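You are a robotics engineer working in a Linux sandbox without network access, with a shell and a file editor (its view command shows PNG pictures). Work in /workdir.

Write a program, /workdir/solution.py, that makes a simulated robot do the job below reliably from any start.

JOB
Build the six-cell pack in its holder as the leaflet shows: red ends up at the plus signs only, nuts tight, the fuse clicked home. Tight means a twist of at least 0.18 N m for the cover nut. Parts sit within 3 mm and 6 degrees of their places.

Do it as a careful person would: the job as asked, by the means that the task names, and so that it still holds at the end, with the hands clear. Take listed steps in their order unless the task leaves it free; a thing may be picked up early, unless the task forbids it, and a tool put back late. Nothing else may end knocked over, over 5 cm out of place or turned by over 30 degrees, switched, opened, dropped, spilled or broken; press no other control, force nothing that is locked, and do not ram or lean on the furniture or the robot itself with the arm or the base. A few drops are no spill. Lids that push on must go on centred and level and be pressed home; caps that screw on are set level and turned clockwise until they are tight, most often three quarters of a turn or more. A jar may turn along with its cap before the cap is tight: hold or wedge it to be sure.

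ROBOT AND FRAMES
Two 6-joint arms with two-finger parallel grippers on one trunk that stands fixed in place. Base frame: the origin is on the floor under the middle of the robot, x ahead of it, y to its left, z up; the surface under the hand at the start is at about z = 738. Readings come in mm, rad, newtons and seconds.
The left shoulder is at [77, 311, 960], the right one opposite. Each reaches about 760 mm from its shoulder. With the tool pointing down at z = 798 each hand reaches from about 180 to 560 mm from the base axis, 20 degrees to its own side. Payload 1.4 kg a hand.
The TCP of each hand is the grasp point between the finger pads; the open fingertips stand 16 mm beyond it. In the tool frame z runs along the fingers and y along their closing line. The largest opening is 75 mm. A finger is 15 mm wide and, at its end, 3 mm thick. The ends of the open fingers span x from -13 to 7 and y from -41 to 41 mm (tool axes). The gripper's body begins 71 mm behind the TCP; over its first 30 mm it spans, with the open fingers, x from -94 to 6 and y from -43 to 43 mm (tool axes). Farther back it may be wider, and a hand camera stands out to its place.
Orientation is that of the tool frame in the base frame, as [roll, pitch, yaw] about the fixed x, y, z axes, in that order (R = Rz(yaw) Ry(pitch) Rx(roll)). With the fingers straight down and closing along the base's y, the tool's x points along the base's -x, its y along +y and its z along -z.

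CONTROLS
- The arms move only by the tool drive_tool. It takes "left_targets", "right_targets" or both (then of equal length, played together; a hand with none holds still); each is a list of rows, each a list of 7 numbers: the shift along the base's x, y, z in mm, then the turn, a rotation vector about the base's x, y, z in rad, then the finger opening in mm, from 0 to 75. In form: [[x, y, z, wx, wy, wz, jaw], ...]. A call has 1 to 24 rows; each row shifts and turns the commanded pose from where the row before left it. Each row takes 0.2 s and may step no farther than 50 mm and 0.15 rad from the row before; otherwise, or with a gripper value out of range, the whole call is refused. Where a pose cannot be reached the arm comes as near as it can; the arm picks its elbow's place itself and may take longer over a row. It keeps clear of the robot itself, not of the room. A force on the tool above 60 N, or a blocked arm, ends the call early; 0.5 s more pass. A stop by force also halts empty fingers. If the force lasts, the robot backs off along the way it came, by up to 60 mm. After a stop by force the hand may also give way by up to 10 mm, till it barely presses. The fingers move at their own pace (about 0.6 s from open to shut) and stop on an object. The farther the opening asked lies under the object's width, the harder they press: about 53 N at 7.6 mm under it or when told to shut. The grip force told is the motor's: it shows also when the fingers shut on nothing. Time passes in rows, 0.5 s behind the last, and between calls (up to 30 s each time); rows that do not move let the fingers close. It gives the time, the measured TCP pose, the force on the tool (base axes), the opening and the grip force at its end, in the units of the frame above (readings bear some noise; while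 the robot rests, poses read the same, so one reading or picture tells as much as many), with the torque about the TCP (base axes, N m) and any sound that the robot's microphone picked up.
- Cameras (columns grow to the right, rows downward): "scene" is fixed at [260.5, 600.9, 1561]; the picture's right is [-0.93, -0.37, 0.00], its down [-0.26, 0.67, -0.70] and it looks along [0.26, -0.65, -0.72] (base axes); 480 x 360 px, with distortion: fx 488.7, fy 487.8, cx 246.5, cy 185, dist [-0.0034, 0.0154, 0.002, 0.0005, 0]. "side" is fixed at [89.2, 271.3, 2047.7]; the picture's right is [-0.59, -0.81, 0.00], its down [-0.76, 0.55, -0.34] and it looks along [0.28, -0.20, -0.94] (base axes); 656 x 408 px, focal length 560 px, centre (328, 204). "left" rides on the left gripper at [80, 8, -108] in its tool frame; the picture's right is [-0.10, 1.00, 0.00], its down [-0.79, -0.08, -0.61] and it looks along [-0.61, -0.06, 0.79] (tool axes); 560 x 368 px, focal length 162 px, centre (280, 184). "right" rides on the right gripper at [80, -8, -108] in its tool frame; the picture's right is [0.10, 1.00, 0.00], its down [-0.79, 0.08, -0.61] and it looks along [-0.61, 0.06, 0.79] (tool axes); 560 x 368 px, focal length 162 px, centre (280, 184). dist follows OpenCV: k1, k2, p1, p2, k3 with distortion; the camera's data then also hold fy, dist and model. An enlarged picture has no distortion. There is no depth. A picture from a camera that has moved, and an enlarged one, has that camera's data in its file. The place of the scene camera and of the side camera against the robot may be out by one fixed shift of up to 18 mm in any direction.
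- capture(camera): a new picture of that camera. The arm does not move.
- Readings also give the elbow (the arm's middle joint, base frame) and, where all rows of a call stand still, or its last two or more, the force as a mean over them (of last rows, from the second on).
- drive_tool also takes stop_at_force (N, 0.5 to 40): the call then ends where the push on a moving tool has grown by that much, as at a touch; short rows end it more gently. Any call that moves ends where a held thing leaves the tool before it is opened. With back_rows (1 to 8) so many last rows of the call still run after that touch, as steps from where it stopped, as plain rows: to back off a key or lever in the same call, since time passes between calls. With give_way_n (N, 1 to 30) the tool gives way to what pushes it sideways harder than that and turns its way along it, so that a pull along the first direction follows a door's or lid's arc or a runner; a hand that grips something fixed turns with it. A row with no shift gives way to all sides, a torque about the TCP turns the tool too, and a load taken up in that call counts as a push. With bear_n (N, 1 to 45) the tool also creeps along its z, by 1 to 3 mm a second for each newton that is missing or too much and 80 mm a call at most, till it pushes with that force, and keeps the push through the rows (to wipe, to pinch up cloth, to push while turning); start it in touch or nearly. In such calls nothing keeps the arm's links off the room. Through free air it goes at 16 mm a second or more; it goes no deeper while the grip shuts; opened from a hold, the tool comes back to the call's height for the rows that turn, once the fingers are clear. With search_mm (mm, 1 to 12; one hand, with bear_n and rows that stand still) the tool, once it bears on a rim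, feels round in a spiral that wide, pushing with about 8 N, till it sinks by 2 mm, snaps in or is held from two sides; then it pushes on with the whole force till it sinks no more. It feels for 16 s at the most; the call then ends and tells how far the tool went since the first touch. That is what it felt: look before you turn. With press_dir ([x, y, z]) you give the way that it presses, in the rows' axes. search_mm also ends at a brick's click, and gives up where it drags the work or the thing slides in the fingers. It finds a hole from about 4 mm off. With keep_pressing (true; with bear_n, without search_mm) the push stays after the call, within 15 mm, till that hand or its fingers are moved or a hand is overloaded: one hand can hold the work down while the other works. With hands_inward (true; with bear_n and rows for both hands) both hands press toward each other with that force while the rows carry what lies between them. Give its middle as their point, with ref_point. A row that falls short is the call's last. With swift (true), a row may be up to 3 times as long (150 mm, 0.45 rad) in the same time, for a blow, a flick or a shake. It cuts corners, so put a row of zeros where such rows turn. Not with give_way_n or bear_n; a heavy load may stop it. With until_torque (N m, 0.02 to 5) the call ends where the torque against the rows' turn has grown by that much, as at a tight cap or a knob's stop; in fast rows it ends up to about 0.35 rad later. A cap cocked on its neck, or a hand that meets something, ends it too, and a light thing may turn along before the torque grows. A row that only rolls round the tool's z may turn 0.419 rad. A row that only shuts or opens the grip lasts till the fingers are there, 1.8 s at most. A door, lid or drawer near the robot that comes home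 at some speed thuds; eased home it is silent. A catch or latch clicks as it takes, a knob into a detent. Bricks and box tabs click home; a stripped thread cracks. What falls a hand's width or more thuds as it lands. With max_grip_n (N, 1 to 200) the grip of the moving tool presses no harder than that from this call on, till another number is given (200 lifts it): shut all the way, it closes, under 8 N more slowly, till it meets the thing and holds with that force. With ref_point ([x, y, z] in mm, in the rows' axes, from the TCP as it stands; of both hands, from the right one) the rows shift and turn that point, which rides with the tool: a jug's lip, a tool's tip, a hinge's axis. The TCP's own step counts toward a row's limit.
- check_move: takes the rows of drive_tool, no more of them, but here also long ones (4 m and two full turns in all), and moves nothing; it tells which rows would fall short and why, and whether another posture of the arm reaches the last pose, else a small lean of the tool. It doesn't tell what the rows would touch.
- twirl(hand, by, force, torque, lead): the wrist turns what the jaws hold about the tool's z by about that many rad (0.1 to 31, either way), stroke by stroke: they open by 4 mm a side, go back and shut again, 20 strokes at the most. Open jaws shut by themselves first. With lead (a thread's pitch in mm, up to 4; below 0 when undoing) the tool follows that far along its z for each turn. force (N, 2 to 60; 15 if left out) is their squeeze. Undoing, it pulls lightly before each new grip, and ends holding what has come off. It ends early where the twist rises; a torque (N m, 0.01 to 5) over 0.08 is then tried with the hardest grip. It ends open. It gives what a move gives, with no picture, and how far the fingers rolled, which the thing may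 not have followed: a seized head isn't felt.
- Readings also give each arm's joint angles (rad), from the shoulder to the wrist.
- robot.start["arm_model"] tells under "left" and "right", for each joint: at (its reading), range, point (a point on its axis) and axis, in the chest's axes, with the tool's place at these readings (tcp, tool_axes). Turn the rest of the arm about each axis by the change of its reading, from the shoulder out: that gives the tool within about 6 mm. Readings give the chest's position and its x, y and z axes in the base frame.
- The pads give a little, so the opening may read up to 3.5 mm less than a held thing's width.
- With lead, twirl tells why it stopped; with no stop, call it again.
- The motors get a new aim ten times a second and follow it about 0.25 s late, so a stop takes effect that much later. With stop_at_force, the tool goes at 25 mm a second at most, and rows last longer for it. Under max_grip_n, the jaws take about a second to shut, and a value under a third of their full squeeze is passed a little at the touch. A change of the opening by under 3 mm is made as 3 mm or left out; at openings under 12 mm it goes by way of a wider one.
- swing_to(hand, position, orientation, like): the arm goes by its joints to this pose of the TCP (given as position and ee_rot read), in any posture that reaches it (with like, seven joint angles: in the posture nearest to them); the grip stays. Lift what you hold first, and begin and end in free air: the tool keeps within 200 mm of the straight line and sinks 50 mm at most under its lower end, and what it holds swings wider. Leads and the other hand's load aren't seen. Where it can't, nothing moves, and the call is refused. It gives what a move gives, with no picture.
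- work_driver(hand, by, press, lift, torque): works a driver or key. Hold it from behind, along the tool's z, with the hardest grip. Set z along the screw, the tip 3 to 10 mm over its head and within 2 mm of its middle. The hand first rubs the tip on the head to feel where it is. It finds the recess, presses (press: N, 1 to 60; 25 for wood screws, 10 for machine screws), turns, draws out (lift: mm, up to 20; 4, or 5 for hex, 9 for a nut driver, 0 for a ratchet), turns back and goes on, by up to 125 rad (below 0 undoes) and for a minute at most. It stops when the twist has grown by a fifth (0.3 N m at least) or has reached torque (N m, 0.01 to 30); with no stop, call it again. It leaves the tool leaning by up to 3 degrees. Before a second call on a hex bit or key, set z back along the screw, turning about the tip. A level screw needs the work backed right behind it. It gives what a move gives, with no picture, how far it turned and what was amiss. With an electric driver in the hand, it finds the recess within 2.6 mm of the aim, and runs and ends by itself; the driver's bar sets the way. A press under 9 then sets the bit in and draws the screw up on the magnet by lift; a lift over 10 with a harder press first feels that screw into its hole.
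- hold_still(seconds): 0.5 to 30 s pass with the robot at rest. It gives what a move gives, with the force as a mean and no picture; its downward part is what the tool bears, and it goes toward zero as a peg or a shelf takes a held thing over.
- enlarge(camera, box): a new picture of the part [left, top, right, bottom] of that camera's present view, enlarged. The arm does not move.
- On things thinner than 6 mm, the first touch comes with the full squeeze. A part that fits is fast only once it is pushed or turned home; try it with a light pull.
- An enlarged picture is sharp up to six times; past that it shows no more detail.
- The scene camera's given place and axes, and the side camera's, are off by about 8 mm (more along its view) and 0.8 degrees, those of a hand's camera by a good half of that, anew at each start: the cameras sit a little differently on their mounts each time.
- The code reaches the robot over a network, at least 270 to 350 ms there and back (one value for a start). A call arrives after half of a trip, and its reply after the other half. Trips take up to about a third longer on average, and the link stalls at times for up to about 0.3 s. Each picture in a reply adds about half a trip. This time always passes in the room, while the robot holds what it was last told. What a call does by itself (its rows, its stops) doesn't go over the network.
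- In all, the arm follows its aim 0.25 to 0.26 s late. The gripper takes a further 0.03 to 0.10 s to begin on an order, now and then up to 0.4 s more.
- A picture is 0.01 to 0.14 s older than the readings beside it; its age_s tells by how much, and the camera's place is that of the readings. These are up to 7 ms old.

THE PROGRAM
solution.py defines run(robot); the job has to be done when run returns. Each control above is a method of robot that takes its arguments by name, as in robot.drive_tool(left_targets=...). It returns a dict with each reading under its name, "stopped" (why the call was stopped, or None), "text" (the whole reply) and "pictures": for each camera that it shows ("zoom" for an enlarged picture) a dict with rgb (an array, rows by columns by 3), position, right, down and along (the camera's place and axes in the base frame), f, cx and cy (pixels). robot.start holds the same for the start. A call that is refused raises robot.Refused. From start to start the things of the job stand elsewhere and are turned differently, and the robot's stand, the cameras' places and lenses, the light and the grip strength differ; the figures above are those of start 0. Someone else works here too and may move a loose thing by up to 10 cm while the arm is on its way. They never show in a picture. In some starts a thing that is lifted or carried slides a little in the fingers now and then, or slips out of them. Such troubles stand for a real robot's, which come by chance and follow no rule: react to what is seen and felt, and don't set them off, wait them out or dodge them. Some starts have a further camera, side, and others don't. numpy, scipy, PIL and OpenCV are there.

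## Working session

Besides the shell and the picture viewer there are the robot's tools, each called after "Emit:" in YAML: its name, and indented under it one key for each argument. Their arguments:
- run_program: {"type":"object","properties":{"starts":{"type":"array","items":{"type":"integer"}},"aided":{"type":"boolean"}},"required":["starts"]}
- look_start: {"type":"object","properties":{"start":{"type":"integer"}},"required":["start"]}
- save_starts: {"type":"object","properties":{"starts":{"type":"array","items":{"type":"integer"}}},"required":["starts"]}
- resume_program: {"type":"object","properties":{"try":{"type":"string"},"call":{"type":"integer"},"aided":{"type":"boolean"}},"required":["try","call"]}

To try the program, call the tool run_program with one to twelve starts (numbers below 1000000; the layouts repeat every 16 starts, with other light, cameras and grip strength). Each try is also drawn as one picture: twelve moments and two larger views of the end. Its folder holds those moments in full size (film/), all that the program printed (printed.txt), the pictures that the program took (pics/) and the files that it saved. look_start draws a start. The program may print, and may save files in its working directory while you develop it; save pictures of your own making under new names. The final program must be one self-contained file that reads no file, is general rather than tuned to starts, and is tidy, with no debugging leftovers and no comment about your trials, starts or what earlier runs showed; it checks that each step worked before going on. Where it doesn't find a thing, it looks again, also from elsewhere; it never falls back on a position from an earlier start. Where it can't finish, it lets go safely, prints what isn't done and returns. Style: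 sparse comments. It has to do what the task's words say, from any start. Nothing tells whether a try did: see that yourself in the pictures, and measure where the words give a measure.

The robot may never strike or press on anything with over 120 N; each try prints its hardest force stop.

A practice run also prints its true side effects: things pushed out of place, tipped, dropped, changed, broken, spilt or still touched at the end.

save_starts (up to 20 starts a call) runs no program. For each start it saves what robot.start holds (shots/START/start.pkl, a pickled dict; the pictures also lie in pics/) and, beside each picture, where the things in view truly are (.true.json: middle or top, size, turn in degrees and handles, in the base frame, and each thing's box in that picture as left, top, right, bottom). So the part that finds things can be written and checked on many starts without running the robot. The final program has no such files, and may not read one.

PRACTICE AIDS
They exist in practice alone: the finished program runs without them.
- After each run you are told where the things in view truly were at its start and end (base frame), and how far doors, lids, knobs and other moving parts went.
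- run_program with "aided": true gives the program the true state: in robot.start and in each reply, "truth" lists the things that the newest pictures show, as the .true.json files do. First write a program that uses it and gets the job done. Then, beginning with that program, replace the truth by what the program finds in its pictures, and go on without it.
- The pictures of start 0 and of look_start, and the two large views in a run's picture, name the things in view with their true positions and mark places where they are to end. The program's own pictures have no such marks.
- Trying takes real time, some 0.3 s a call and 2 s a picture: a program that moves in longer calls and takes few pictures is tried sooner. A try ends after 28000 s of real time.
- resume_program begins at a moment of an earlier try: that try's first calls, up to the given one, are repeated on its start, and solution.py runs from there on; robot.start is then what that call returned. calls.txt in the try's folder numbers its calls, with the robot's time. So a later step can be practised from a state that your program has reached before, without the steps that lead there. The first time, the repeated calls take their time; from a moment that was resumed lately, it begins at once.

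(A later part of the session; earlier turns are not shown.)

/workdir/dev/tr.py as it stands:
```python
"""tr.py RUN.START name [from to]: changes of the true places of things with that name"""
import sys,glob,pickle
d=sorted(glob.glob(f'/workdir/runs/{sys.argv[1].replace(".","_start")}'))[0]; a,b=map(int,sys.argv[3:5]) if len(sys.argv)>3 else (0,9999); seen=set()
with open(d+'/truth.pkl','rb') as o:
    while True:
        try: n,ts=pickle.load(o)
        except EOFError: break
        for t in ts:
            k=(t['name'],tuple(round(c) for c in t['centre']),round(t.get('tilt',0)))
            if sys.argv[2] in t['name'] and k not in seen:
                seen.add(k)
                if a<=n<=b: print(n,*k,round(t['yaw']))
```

Emit:
run_program:
  starts: [211,212,213,214,215,216,217,218,219,220,221,222]
  aided: true

```text
start 211: the program ran to its end; ended at 1435 s after 764 calls; force stops 0; side effects: none; picture: runs/053_start211/film.png
truly, at the start (base frame, mm): round cell middle [415.0, 414.0, 765.0], turned -156.0 degrees; round cell middle [524.0, 263.0, 771.0], turned -180.0 degrees; round cell middle [367.0, 138.0, 765.0], turned 40.0 degrees; round cell middle [596.0, 264.0, 771.0], turned -180.0 degrees; round cell middle [632.0, 341.0, 765.0], turned -129.0 degrees; round cell middle [632.0, 264.0, 771.0], turned -180.0 degrees; contact board middle [315.0, -6.0, 734.0], turned -129.0 degrees; pack cover middle [457.0, -262.0, 763.0], turned 76.0 degrees; cover nut middle [446.0, -33.0, 736.0], turned 126.0 degrees; cover nut middle [481.0, -87.0, 736.0], turned 141.0 degrees; plug-in fuse middle [512.0, 191.0, 739.0], turned -29.0 degrees; fuse block middle [483.0, 190.0, 739.0], turned -96.0 degrees; cell block middle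 [542.0, 264.0, 743.0], turned 0.0 degrees; cell case middle [529.0, 59.0, 787.0], turned -92.0 degrees
truly, at the end (base frame, mm): round cell middle [517.0, 89.0, 778.0], turned -127.0 degrees; round cell middle [541.0, 39.0, 778.0], turned 135.0 degrees; round cell middle [542.0, 63.0, 778.0], turned 37.0 degrees; round cell middle [542.0, 88.0, 778.0], turned 133.0 degrees; round cell middle [516.0, 39.0, 778.0], turned 141.0 degrees; round cell middle [517.0, 64.0, 778.0], turned 133.0 degrees; contact board middle [529.0, 64.0, 817.0], turned -91.0 degrees; pack cover middle [530.0, 64.0, 802.0], turned 89.0 degrees; cover nut middle [528.0, 17.0, 830.0], turned 32.0 degrees; cover nut middle [530.0, 109.0, 830.0], turned 57.0 degrees; plug-in fuse middle [512.0, 191.0, 739.0], turned -29.0 degrees; fuse block middle [483.0, 190.0, 739.0], turned -96.0 degrees; cell block middle [541.0, 264.0, 743.0], turned 0.0 degrees
fuse: no hand can take the fuse as it lies
fuse: no hand can take the fuse as it lies
fuse: no hand can take the fuse as it lies
fuse: no hand can take the fuse as it lies
fuse: no hand can take the fuse as it lies
fuse: no hand can take the fuse as it lies
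fuse: no hand can take the fuse as it lies
fuse: no hand can take the fuse as it lies
Stopping: the fuse could not be fitted.
Not done: fuse

start 212: the program ran to its end; ended at 1872 s after 1151 calls; force stops 0; side effects: cp nut0 is still touched; picture: runs/053_start212/film.png
truly, at the start (base frame, mm): round cell middle [354.0, 223.0, 772.0], turned -7.0 degrees; round cell middle [468.0, 292.0, 778.0], turned -175.0 degrees; round cell middle [323.0, 304.0, 747.0], turned 91.0 degrees; round cell middle [540.0, 299.0, 778.0], turned -175.0 degrees; round cell middle [517.0, 359.0, 772.0], turned 93.0 degrees; round cell middle [576.0, 302.0, 778.0], turned -175.0 degrees; contact board middle [346.0, -27.0, 741.0], turned 73.0 degrees; pack cover middle [630.0, 134.0, 770.0], turned 37.0 degrees; cover nut middle [480.0, -53.0, 743.0], turned -138.0 degrees; cover nut middle [520.0, -144.0, 743.0], turned 17.0 degrees; plug-in fuse middle [330.0, 88.0, 741.0], turned 51.0 degrees; cell case middle [507.0, 75.0, 794.0], turned -85.0 degrees; fuse block middle [415.0, 196.0, 746.0], turned -85.0 degrees; cell block middle [486.0, 293.0, 750.0], turned 5.0 degrees
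truly, at the end (base frame, mm): round cell middle [518.0, 81.0, 785.0], turned -14.0 degrees; round cell middle [516.0, 105.0, 785.0], turned 142.0 degrees; round cell middle [496.0, 55.0, 785.0], turned -124.0 degrees; round cell middle [521.0, 57.0, 785.0], turned -171.0 degrees; round cell middle [491.0, 103.0, 785.0], turned -6.0 degrees; round cell middle [493.0, 79.0, 785.0], turned 152.0 degrees; contact board middle [505.0, 80.0, 824.0], turned -85.0 degrees; pack cover middle [506.0, 81.0, 810.0], turned -84.0 degrees; cover nut middle [501.0, 126.0, 837.0], turned -134.0 degrees; cover nut middle [510.0, 34.0, 837.0], turned 54.0 degrees; plug-in fuse middle [330.0, 88.0, 741.0], turned 51.0 degrees; cell case middle [506.0, 75.0, 794.0], turned -85.0 degrees; fuse block middle [415.0, 196.0, 746.0], turned -85.0 degrees; cell block middle [479.0, 292.0, 750.0], turned 6.0 degrees; leaflet middle [845.0, 65.0, 870.0], turned -84.0 degrees
red-down cell: stopped in row 5 (left hand): the held thing left the tool; the commanded pose is now the measured one
red-down cell: the red-down cell is not as it was seen
red-down cell: the fingers missed the red-down cell
red-down cell: the red-down cell is not as it was seen
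cover: the cover does not go in
^^^^^^^^^^^^^
  File "solution.py", line 618, in play
    self.send(rows[i:i + 24], **options)
    ~~~~~~~~~^^^^^^^^^^^^^^^^^^^^^^^^^^^
  File "solution.py", line 622, in send
    self.reply = self.robot.drive_tool(**{f"{self.hand}_targets": np.array(rows, float).tolist()}, **options)
                 ~~~~~~~~~~~~~~~~~~~~~^^^^^^^^^^^^^^^^^^^^^^^^^^^^^^^^^^^^^^^^^^^^^^^^^^^^^^^^^^^^^^^^^^^^^^^
  File "solution.py", line 1821, in call
    if _n[1]>globals().get('MOST',1400): raise _Abort('dev abort')
                                         ^^^^^^^^^^^^^^^^^^^^^^^^^
<run_path>._Abort: dev abort

start 213: the program ran to its end; ended at 1365 s after 744 calls; force stops 0; side effects: none; picture: runs/053_start213/film.png
truly, at the start (base frame, mm): 
truly, at the end (base frame, mm): 
The pack is built.

start 214: the program ran to its end; ended at 1411 s after 783 calls; force stops 0; side effects: none; picture: runs/053_start214/film.png
truly, at the start (base frame, mm): 
truly, at the end (base frame, mm): 
nut: the nut is not as it was seen
The pack is built.

start 215: the program ran to its end; ended at 1341 s after 713 calls; force stops 0; side effects: none; picture: runs/053_start215/film.png
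truly, at the start (base frame, mm): round cell middle [508.0, 187.0, 769.0], turned -63.0 degrees; round cell middle [489.0, 94.0, 775.0], turned 180.0 degrees; round cell middle [427.0, 164.0, 769.0], turned -46.0 degrees; round cell middle [561.0, 93.0, 775.0], turned 180.0 degrees; round cell middle [610.0, 171.0, 769.0], turned 109.0 degrees; round cell middle [597.0, 93.0, 775.0], turned 180.0 degrees; contact board middle [334.0, -78.0, 738.0], turned -65.0 degrees; pack cover middle [388.0, -240.0, 767.0], turned 118.0 degrees; cover nut middle [513.0, -254.0, 740.0], turned 25.0 degrees; cover nut middle [503.0, -392.0, 740.0], turned -83.0 degrees; plug-in fuse middle [297.0, 16.0, 738.0], turned 74.0 degrees; cell case middle [505.0, -126.0, 791.0], turned -90.0 degrees; fuse block middle [426.0, 4.0, 743.0], turned -90.0 degrees; cell block middle [507.0, 93.0, 747.0], turned 0.0 degrees
truly, at the end (base frame, mm): round cell middle [493.0, -96.0, 782.0], turned -35.0 degrees; round cell middle [518.0, -96.0, 782.0], turned 165.0 degrees; round cell middle [518.0, -121.0, 782.0], turned -80.0 degrees; round cell middle [517.0, -145.0, 782.0], turned 166.0 degrees; round cell middle [493.0, -146.0, 782.0], turned 91.0 degrees; round cell middle [493.0, -121.0, 782.0], turned 149.0 degrees; contact board middle [506.0, -121.0, 821.0], turned -90.0 degrees; pack cover middle [506.0, -121.0, 806.0], turned -90.0 degrees; cover nut middle [506.0, -75.0, 833.0], turned -21.0 degrees; cover nut middle [505.0, -167.0, 833.0], turned -34.0 degrees; plug-in fuse middle [506.0, -120.0, 845.0], turned 89.0 degrees; video antenna middle [460.0, 698.0, 777.0], turned -90.0 degrees; cell case middle [505.0, -126.0, 791.0], turned -90.0 degrees; cell block middle [502.0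, 94.0, 747.0], turned 0.0 degrees
The pack is built.

start 216: the program ran to its end; ended at 1521 s after 831 calls; force stops 0; side effects: none; picture: runs/053_start216/film.png
truly, at the start (base frame, mm): round cell middle [438.0, 266.0, 777.0], turned -130.0 degrees; round cell middle [561.0, 208.0, 783.0], turned -179.0 degrees; round cell middle [543.0, 297.0, 777.0], turned 48.0 degrees; round cell middle [633.0, 209.0, 783.0], turned -179.0 degrees; round cell middle [443.0, 108.0, 777.0], turned 21.0 degrees; round cell middle [669.0, 210.0, 783.0], turned -179.0 degrees; contact board middle [421.0, -33.0, 746.0], turned 87.0 degrees; pack cover middle [469.0, -314.0, 776.0], turned -115.0 degrees; cover nut middle [628.0, -126.0, 748.0], turned 27.0 degrees; cover nut middle [526.0, -184.0, 748.0], turned 72.0 degrees; plug-in fuse middle [485.0, -30.0, 747.0], turned 28.0 degrees; fuse block middle [507.0, 105.0, 751.0], turned -89.0 degrees; cell block middle [579.0, 208.0, 755.0], turned 1.0 degrees; cell case middle [589.0, -23.0, 799.0], turned -89.0 degrees
truly, at the end (base frame, mm): round cell middle [577.0, 6.0, 790.0], turned -145.0 degrees; round cell middle [602.0, 7.0, 790.0], turned 148.0 degrees; round cell middle [578.0, -43.0, 790.0], turned 17.0 degrees; round cell middle [603.0, -42.0, 790.0], turned 170.0 degrees; round cell middle [603.0, -18.0, 790.0], turned -10.0 degrees; round cell middle [578.0, -19.0, 790.0], turned 148.0 degrees; contact board middle [590.0, -17.0, 829.0], turned -89.0 degrees; pack cover middle [590.0, -17.0, 815.0], turned -89.0 degrees; cover nut middle [589.0, 28.0, 842.0], turned -35.0 degrees; cover nut middle [591.0, -64.0, 842.0], turned 63.0 degrees; plug-in fuse middle [590.0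, -17.0, 853.0], turned 91.0 degrees; cell block middle [578.0, 208.0, 755.0], turned 1.0 degrees; fuse block middle [507.0, 105.0, 751.0], turned -89.0 degrees
red-down cell: the red-down cell is not in its place
The pack is built.

start 217: the program ran to its end; ended at 1347 s after 739 calls; force stops 0; side effects: none; picture: runs/053_start217/film.png
truly, at the start (base frame, mm): round cell middle [470.0, 75.0, 773.0], turned 178.0 degrees; round cell middle [541.0, 72.0, 773.0], turned 178.0 degrees; round cell middle [409.0, 112.0, 767.0], turned 104.0 degrees; round cell middle [613.0, 70.0, 773.0], turned 178.0 degrees; round cell middle [550.0, 138.0, 767.0], turned -98.0 degrees; round cell middle [649.0, 68.0, 773.0], turned 178.0 degrees; contact board middle [358.0, -176.0, 736.0], turned 173.0 degrees; pack cover middle [663.0, -62.0, 765.0], turned 131.0 degrees; cover nut middle [584.0, -272.0, 738.0], turned -161.0 degrees; cover nut middle [547.0, -358.0, 738.0], turned 167.0 degrees; plug-in fuse middle [344.0, -59.0, 736.0], turned -110.0 degrees; cell case middle [548.0, -140.0, 789.0], turned -95.0 degrees; fuse block middle [480.0, -4.0, 741.0], turned -95.0 degrees; video antenna middle [568.0, 685.0, 775.0], turned -95.0 degrees; cell block middle [559.0, 72.0, 745.0], turned -2.0 degrees
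truly, at the end (base frame, mm): round cell middle [539.0, -110.0, 780.0], turned -140.0 degrees; round cell middle [563.0, -113.0, 780.0], turned 177.0 degrees; round cell middle [561.0, -137.0, 780.0], turned 80.0 degrees; round cell middle [559.0, -162.0, 780.0], turned -173.0 degrees; round cell middle [535.0, -159.0, 780.0], turned -134.0 degrees; round cell middle [537.0, -135.0, 780.0], turned 146.0 degrees; contact board middle [549.0, -136.0, 819.0], turned -95.0 degrees; pack cover middle [549.0, -135.0, 804.0], turned -95.0 degrees; cover nut middle [553.0, -90.0, 832.0], turned 172.0 degrees; cover nut middle [545.0, -182.0, 832.0], turned -173.0 degrees; plug-in fuse middle [549.0, -135.0, 843.0], turned 85.0 degrees; cell case middle [548.0, -140.0, 789.0], turned -95.0 degrees; video antenna middle [568.0, 685.0, 775.0], turned -95.0 degrees
The pack is built.

start 218: the program ran to its end; ended at 1564 s after 838 calls; force stops 0; side effects: none; picture: runs/053_start218/film.png
truly, at the start (base frame, mm): round cell middle [385.0, 91.0, 780.0], turned 112.0 degrees; round cell middle [505.0, 286.0, 786.0], turned 178.0 degrees; round cell middle [319.0, 215.0, 780.0], turned 152.0 degrees; round cell middle [577.0, 284.0, 786.0], turned 178.0 degrees; round cell middle [609.0, 188.0, 780.0], turned -144.0 degrees; round cell middle [613.0, 283.0, 786.0], turned 178.0 degrees; contact board middle [669.0, -171.0, 749.0], turned -114.0 degrees; pack cover middle [656.0, 15.0, 779.0], turned 102.0 degrees; cover nut middle [478.0, -148.0, 751.0], turned 77.0 degrees; cover nut middle [547.0, -250.0, 751.0], turned -80.0 degrees; plug-in fuse middle [446.0, 76.0, 754.0], turned 143.0 degrees; cell block middle [523.0, 286.0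, 758.0], turned -2.0 degrees; fuse block middle [440.0, 198.0, 754.0], turned -92.0 degrees
truly, at the end (base frame, mm): round cell middle [529.0, 71.0, 793.0], turned 108.0 degrees; round cell middle [528.0, 47.0, 793.0], turned 133.0 degrees; round cell middle [506.0, 97.0, 793.0], turned 137.0 degrees; round cell middle [530.0, 96.0, 793.0], turned 134.0 degrees; round cell middle [504.0, 47.0, 793.0], turned 142.0 degrees; round cell middle [505.0, 72.0, 793.0], turned 133.0 degrees; contact board middle [518.0, 72.0, 832.0], turned -92.0 degrees; pack cover middle [518.0, 72.0, 818.0], turned 89.0 degrees; cover nut middle [516.0, 25.0, 845.0], turned 113.0 degrees; cover nut middle [518.0, 117.0, 845.0], turned -51.0 degrees; plug-in fuse middle [518.0, 72.0, 856.0], turned 89.0 degrees; fuse block middle [440.0, 198.0, 754.0], turned -92.0 degrees; cell block middle [520.0, 286.0, 758.0], turned -2.0 degrees
nut: the nut is not as it was seen
The pack is built.

start 219: the program ran to its end; ended at 1481 s after 867 calls; force stops 0; side effects: none; picture: runs/053_start219/film.png
truly, at the start (base frame, mm): round cell middle [300.0, 87.0, 770.0], turned -2.0 degrees; round cell middle [516.0, 109.0, 776.0], turned 180.0 degrees; round cell middle [534.0, 211.0, 770.0], turned 4.0 degrees; round cell middle [588.0, 109.0, 776.0], turned 180.0 degrees; round cell middle [632.0, -38.0, 770.0], turned 175.0 degrees; round cell middle [624.0, 108.0, 776.0], turned 180.0 degrees; contact board middle [362.0, -155.0, 739.0], turned -56.0 degrees; pack cover middle [618.0, -136.0, 768.0], turned -96.0 degrees; cover nut middle [418.0, -256.0, 741.0], turned 55.0 degrees; cover nut middle [455.0, -352.0, 741.0], turned 65.0 degrees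; plug-in fuse middle [541.0, 39.0, 739.0], turned 0.0 degrees; fuse block middle [436.0, 32.0, 744.0], turned -93.0 degrees; cell case middle [509.0, -101.0, 792.0], turned -93.0 degrees; cell block middle [534.0, 109.0, 748.0], turned 0.0 degrees
truly, at the end (base frame, mm): round cell middle [522.0, -97.0, 783.0], turned -36.0 degrees; round cell middle [520.0, -121.0, 783.0], turned 178.0 degrees; round cell middle [499.0, -72.0, 783.0], turned 31.0 degrees; round cell middle [523.0, -72.0, 783.0], turned 146.0 degrees; round cell middle [496.0, -121.0, 783.0], turned 143.0 degrees; round cell middle [498.0, -96.0, 783.0], turned 147.0 degrees; contact board middle [510.0, -97.0, 822.0], turned -93.0 degrees; pack cover middle [510.0, -96.0, 807.0], turned -94.0 degrees; cover nut middle [507.0, -143.0, 834.0], turned 59.0 degrees; cover nut middle [512.0, -51.0, 834.0], turned 103.0 degrees; plug-in fuse middle [510.0, -96.0, 846.0], turned 87.0 degrees; video antenna middle [501.0, 724.0, 778.0], turned -93.0 degrees; cell case middle [509.0, -101.0, 792.0], turned -93.0 degrees; cell block middle [532.0, 108.0, 748.0], turned 0.0 degrees
The pack is built.

start 220: the program ran to its end; ended at 1423 s after 786 calls; force stops 0; side effects: none; picture: runs/053_start220/film.png
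truly, at the start (base frame, mm): 
truly, at the end (base frame, mm): 
The pack is built.

start 221: the program ran to its end; ended at 1460 s after 810 calls; force stops 0; side effects: none; picture: runs/053_start221/film.png
truly, at the start (base frame, mm): round cell middle [388.0, 366.0, 771.0], turned 166.0 degrees; round cell middle [457.0, 349.0, 771.0], turned 166.0 degrees; round cell middle [331.0, 167.0, 765.0], turned -85.0 degrees; round cell middle [527.0, 331.0, 771.0], turned 166.0 degrees; round cell middle [539.0, 232.0, 765.0], turned 9.0 degrees; round cell middle [562.0, 323.0, 771.0], turned 166.0 degrees; contact board middle [469.0, -233.0, 734.0], turned 30.0 degrees; pack cover middle [631.0, 66.0, 764.0], turned 117.0 degrees; cover nut middle [479.0, -97.0, 736.0], turned 63.0 degrees; cover nut middle [610.0, -145.0, 736.0], turned -160.0 degrees; plug-in fuse middle [451.0, 86.0, 741.0], turned 50.0 degrees; fuse block middle [424.0, 200.0, 739.0], turned -85.0 degrees; cell block middle [475.0, 344.0, 743.0], turned -14.0 degrees; cell case middle [515.0, 78.0, 787.0], turned -85.0 degrees
truly, at the end (base frame, mm): round cell middle [501.0, 106.0, 778.0], turned -162.0 degrees; round cell middle [503.0, 82.0, 778.0], turned 127.0 degrees; round cell middle [527.0, 84.0, 778.0], turned -80.0 degrees; round cell middle [530.0, 60.0, 778.0], turned 128.0 degrees; round cell middle [506.0, 58.0, 778.0], turned -60.0 degrees; round cell middle [525.0, 108.0, 778.0], turned 129.0 degrees; contact board middle [515.0, 83.0, 817.0], turned -84.0 degrees; pack cover middle [515.0, 83.0, 803.0], turned 96.0 degrees; cover nut middle [520.0, 37.0, 830.0], turned 25.0 degrees; cover nut middle [510.0, 128.0, 830.0], turned -157.0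 degrees; plug-in fuse middle [515.0, 83.0, 841.0], turned -83.0 degrees; cell block middle [474.0, 345.0, 743.0], turned -14.0 degrees; fuse block middle [424.0, 200.0, 739.0], turned -85.0 degrees
contact board: stopped in row 5 (right hand): the held thing left the tool; the commanded pose is now the measured one
contact board: the contact board is not as it was seen
fuse: the fingers missed the fuse
The pack is built.

start 222: the program ran to its end; ended at 1600 s after 858 calls; force stops 0; side effects: none; picture: runs/053_start222/film.png
truly, at the start (base frame, mm): round cell middle [331.0, 293.0, 778.0], turned 117.0 degrees; round cell middle [538.0, 255.0, 784.0], turned -175.0 degrees; round cell middle [381.0, 253.0, 778.0], turned -29.0 degrees; round cell middle [609.0, 261.0, 784.0], turned -175.0 degrees; round cell middle [536.0, 322.0, 778.0], turned -127.0 degrees; round cell middle [645.0, 264.0, 784.0], turned -175.0 degrees; contact board middle [355.0, 135.0, 747.0], turned -143.0 degrees; pack cover middle [670.0, 145.0, 776.0], turned -68.0 degrees; cover nut middle [471.0, -22.0, 749.0], turned 40.0 degrees; cover nut middle [587.0, -203.0, 749.0], turned -144.0 degrees; plug-in fuse middle [387.0, 179.0, 756.0], turned 91.0 degrees; fuse block middle [479.0, 157.0, 752.0], turned -86.0 degrees; cell block middle [556.0, 257.0, 756.0], turned 5.0 degrees; cell case middle [569.0, 34.0, 800.0], turned -86.0 degrees
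truly, at the end (base frame, mm): round cell middle [559.0, 14.0, 791.0], turned 86.0 degrees; round cell middle [579.0, 64.0, 791.0], turned 154.0 degrees; round cell middle [555.0, 63.0, 791.0], turned -37.0 degrees; round cell middle [583.0, 16.0, 791.0], turned 154.0 degrees; round cell middle [581.0, 40.0, 791.0], turned -150.0 degrees; round cell middle [556.0, 37.0, 791.0], turned 155.0 degrees; contact board middle [569.0, 39.0, 830.0], turned -85.0 degrees; pack cover middle [569.0, 40.0, 815.0], turned -85.0 degrees; cover nut middle [572.0, -7.0, 843.0], turned 21.0 degrees; cover nut middle [565.0, 85.0, 843.0], turned -170.0 degrees; plug-in fuse middle [569.0, 40.0, 854.0], turned -85.0 degrees; cell block middle [552.0, 257.0, 756.0], turned 5.0 degrees; fuse block middle [479.0, 157.0, 752.0], turned -86.0 degrees
fuse: the fuse is not as it was seen
fuse: the fuse is not as it was seen
The pack is built.
```

```bash
cd /workdir; python dev/lg.py 053.211 | cut -c1-250 | head -8; grep -A16 "^SURVEY" runs/053_start211/log.txt | grep -i "fuse\|block\|SURVEY" | head -24; python dev/tr.py 053.211 "fuse"; cat dev/why.py; ls runs/053_start211/v | tail -12
```

```text
== 053_start211
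 |0@42 l2.1 |1@75 l2.0 |2@107 l2.1 |3@137 l1.3 |4@167 l1.3 |5@204 l1.3 |6@234 l1.5 |7@283 r1.4 |8@336 l1.8 |9@488 l1.8 |10@628 via-
   628 >> fuse: no hand can take the fuse as it lies
 via-
   636 >> fuse: no hand can take the fuse as it lies
 via-
   655 >> fuse: no hand can take the fuse as it lies
 via-
SURVEY 10.6s table 732.9 
      cell block [541.6 271.2 729.2] [-0.1 -0.4  1.4] 
      fuse block [481.8 193.3 730.9] [-0.1  0.1 85. ] 
      fuse [507.8 186.3 737.3] [ 93.8 -14.9 151.9] 
SURVEY 0.6s table 732.9 
      cell block [540.9 272.8 728.5] [-0.1 -0.4  1.1] 
      fuse block [481.5 194.1 730.8] [-0.2  0.1 85.2] 
      fuse [507.4 187.  737.4] [ 93.8 -15.  151.9]
>> fuse: no hand can take the fuse as it lies
SURVEY 0.6s table 732.9 
      cell block [541.5 273.2 727.9] [-0.1 -0.5  1. ] 
      fuse block [481.7 193.9 730.7] [-0.2  0.1 85.4] 
      fuse [512.2 185.3 737.9] [ 93.8 -14.9 152.1]
>> fuse: no hand can take the fuse as it lies
SURVEY 0.6s table 732.9 
      cell block [542.  273.6 727.8] [-0.1 -0.6  0.9] 
      fuse block [482.1 194.2 730.5] [-0.2  0.1 85.3] 
      fuse [507.6 186.5 737.7] [ 93.8 -15.  152.1]
>> fuse: no hand can take the fuse as it lies
SURVEY 0.6s table 732.9 
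      cell block [541.9 274.  727.4] [-0.  -0.6  0.9] 
      fuse block [481.9 194.4 730.3] [-0.3  0.1 85.4] 
      fuse [511.9 185.2 738.3] [ 93.8 -14.9 152.2]
>> fuse: no hand can take the fuse as it lies
1 plug-in fuse (512, 191, 739) 84 -29
1 fuse block (483, 190, 739) 0 -96
from plan import *
def marks(j,thing,arm,w,T):
    free=leeway(arm.hand,T)
    if free<-0.5: return None
    q=joints(arm.hand,T); tips,rest=clearance(T,w+7,j.rest(thing),j.table)
    return f"free{free:.2f}/{leeway(arm.hand,shifted(T,50*EZ)):.2f} j{np.minimum(q-Q_LOW,Q_HIGH-q).argmin()} el{q[2]:.2f} tips{tips:.0f} rest{rest:.0f}"
if __name__=='__main__':
    j=state(sys.argv[1],int(sys.argv[2])); kind,(x,y,z)=LEAFLET[int(sys.argv[3])]
    print('case',j.case.T[:3,3].round(),np.degrees(heading(j.case.T[:3,0])).round())
    for t in j.loose:
        if t.kind is kind:
            print(t.T[:3,3].round(),np.degrees(heading(t.T[:3,0])).round())
            T0=t.T if len(sys.argv)<5 else j.case.T@pose((x,y,z))
            for arm in j.arms:
                for w,G in grasps(t):
                    if leeway(arm.hand,T0@G)>-0.15: print(arm.hand,w,showtool(T0@G),marks(j,t,arm,w,T0@G))
0743.pkl
0743.png
0747.fits
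0747.pkl
0747.png
0748.fits
0748.pkl
0748.png
0756.pkl
0756.png
0762.pkl
0762.png
```

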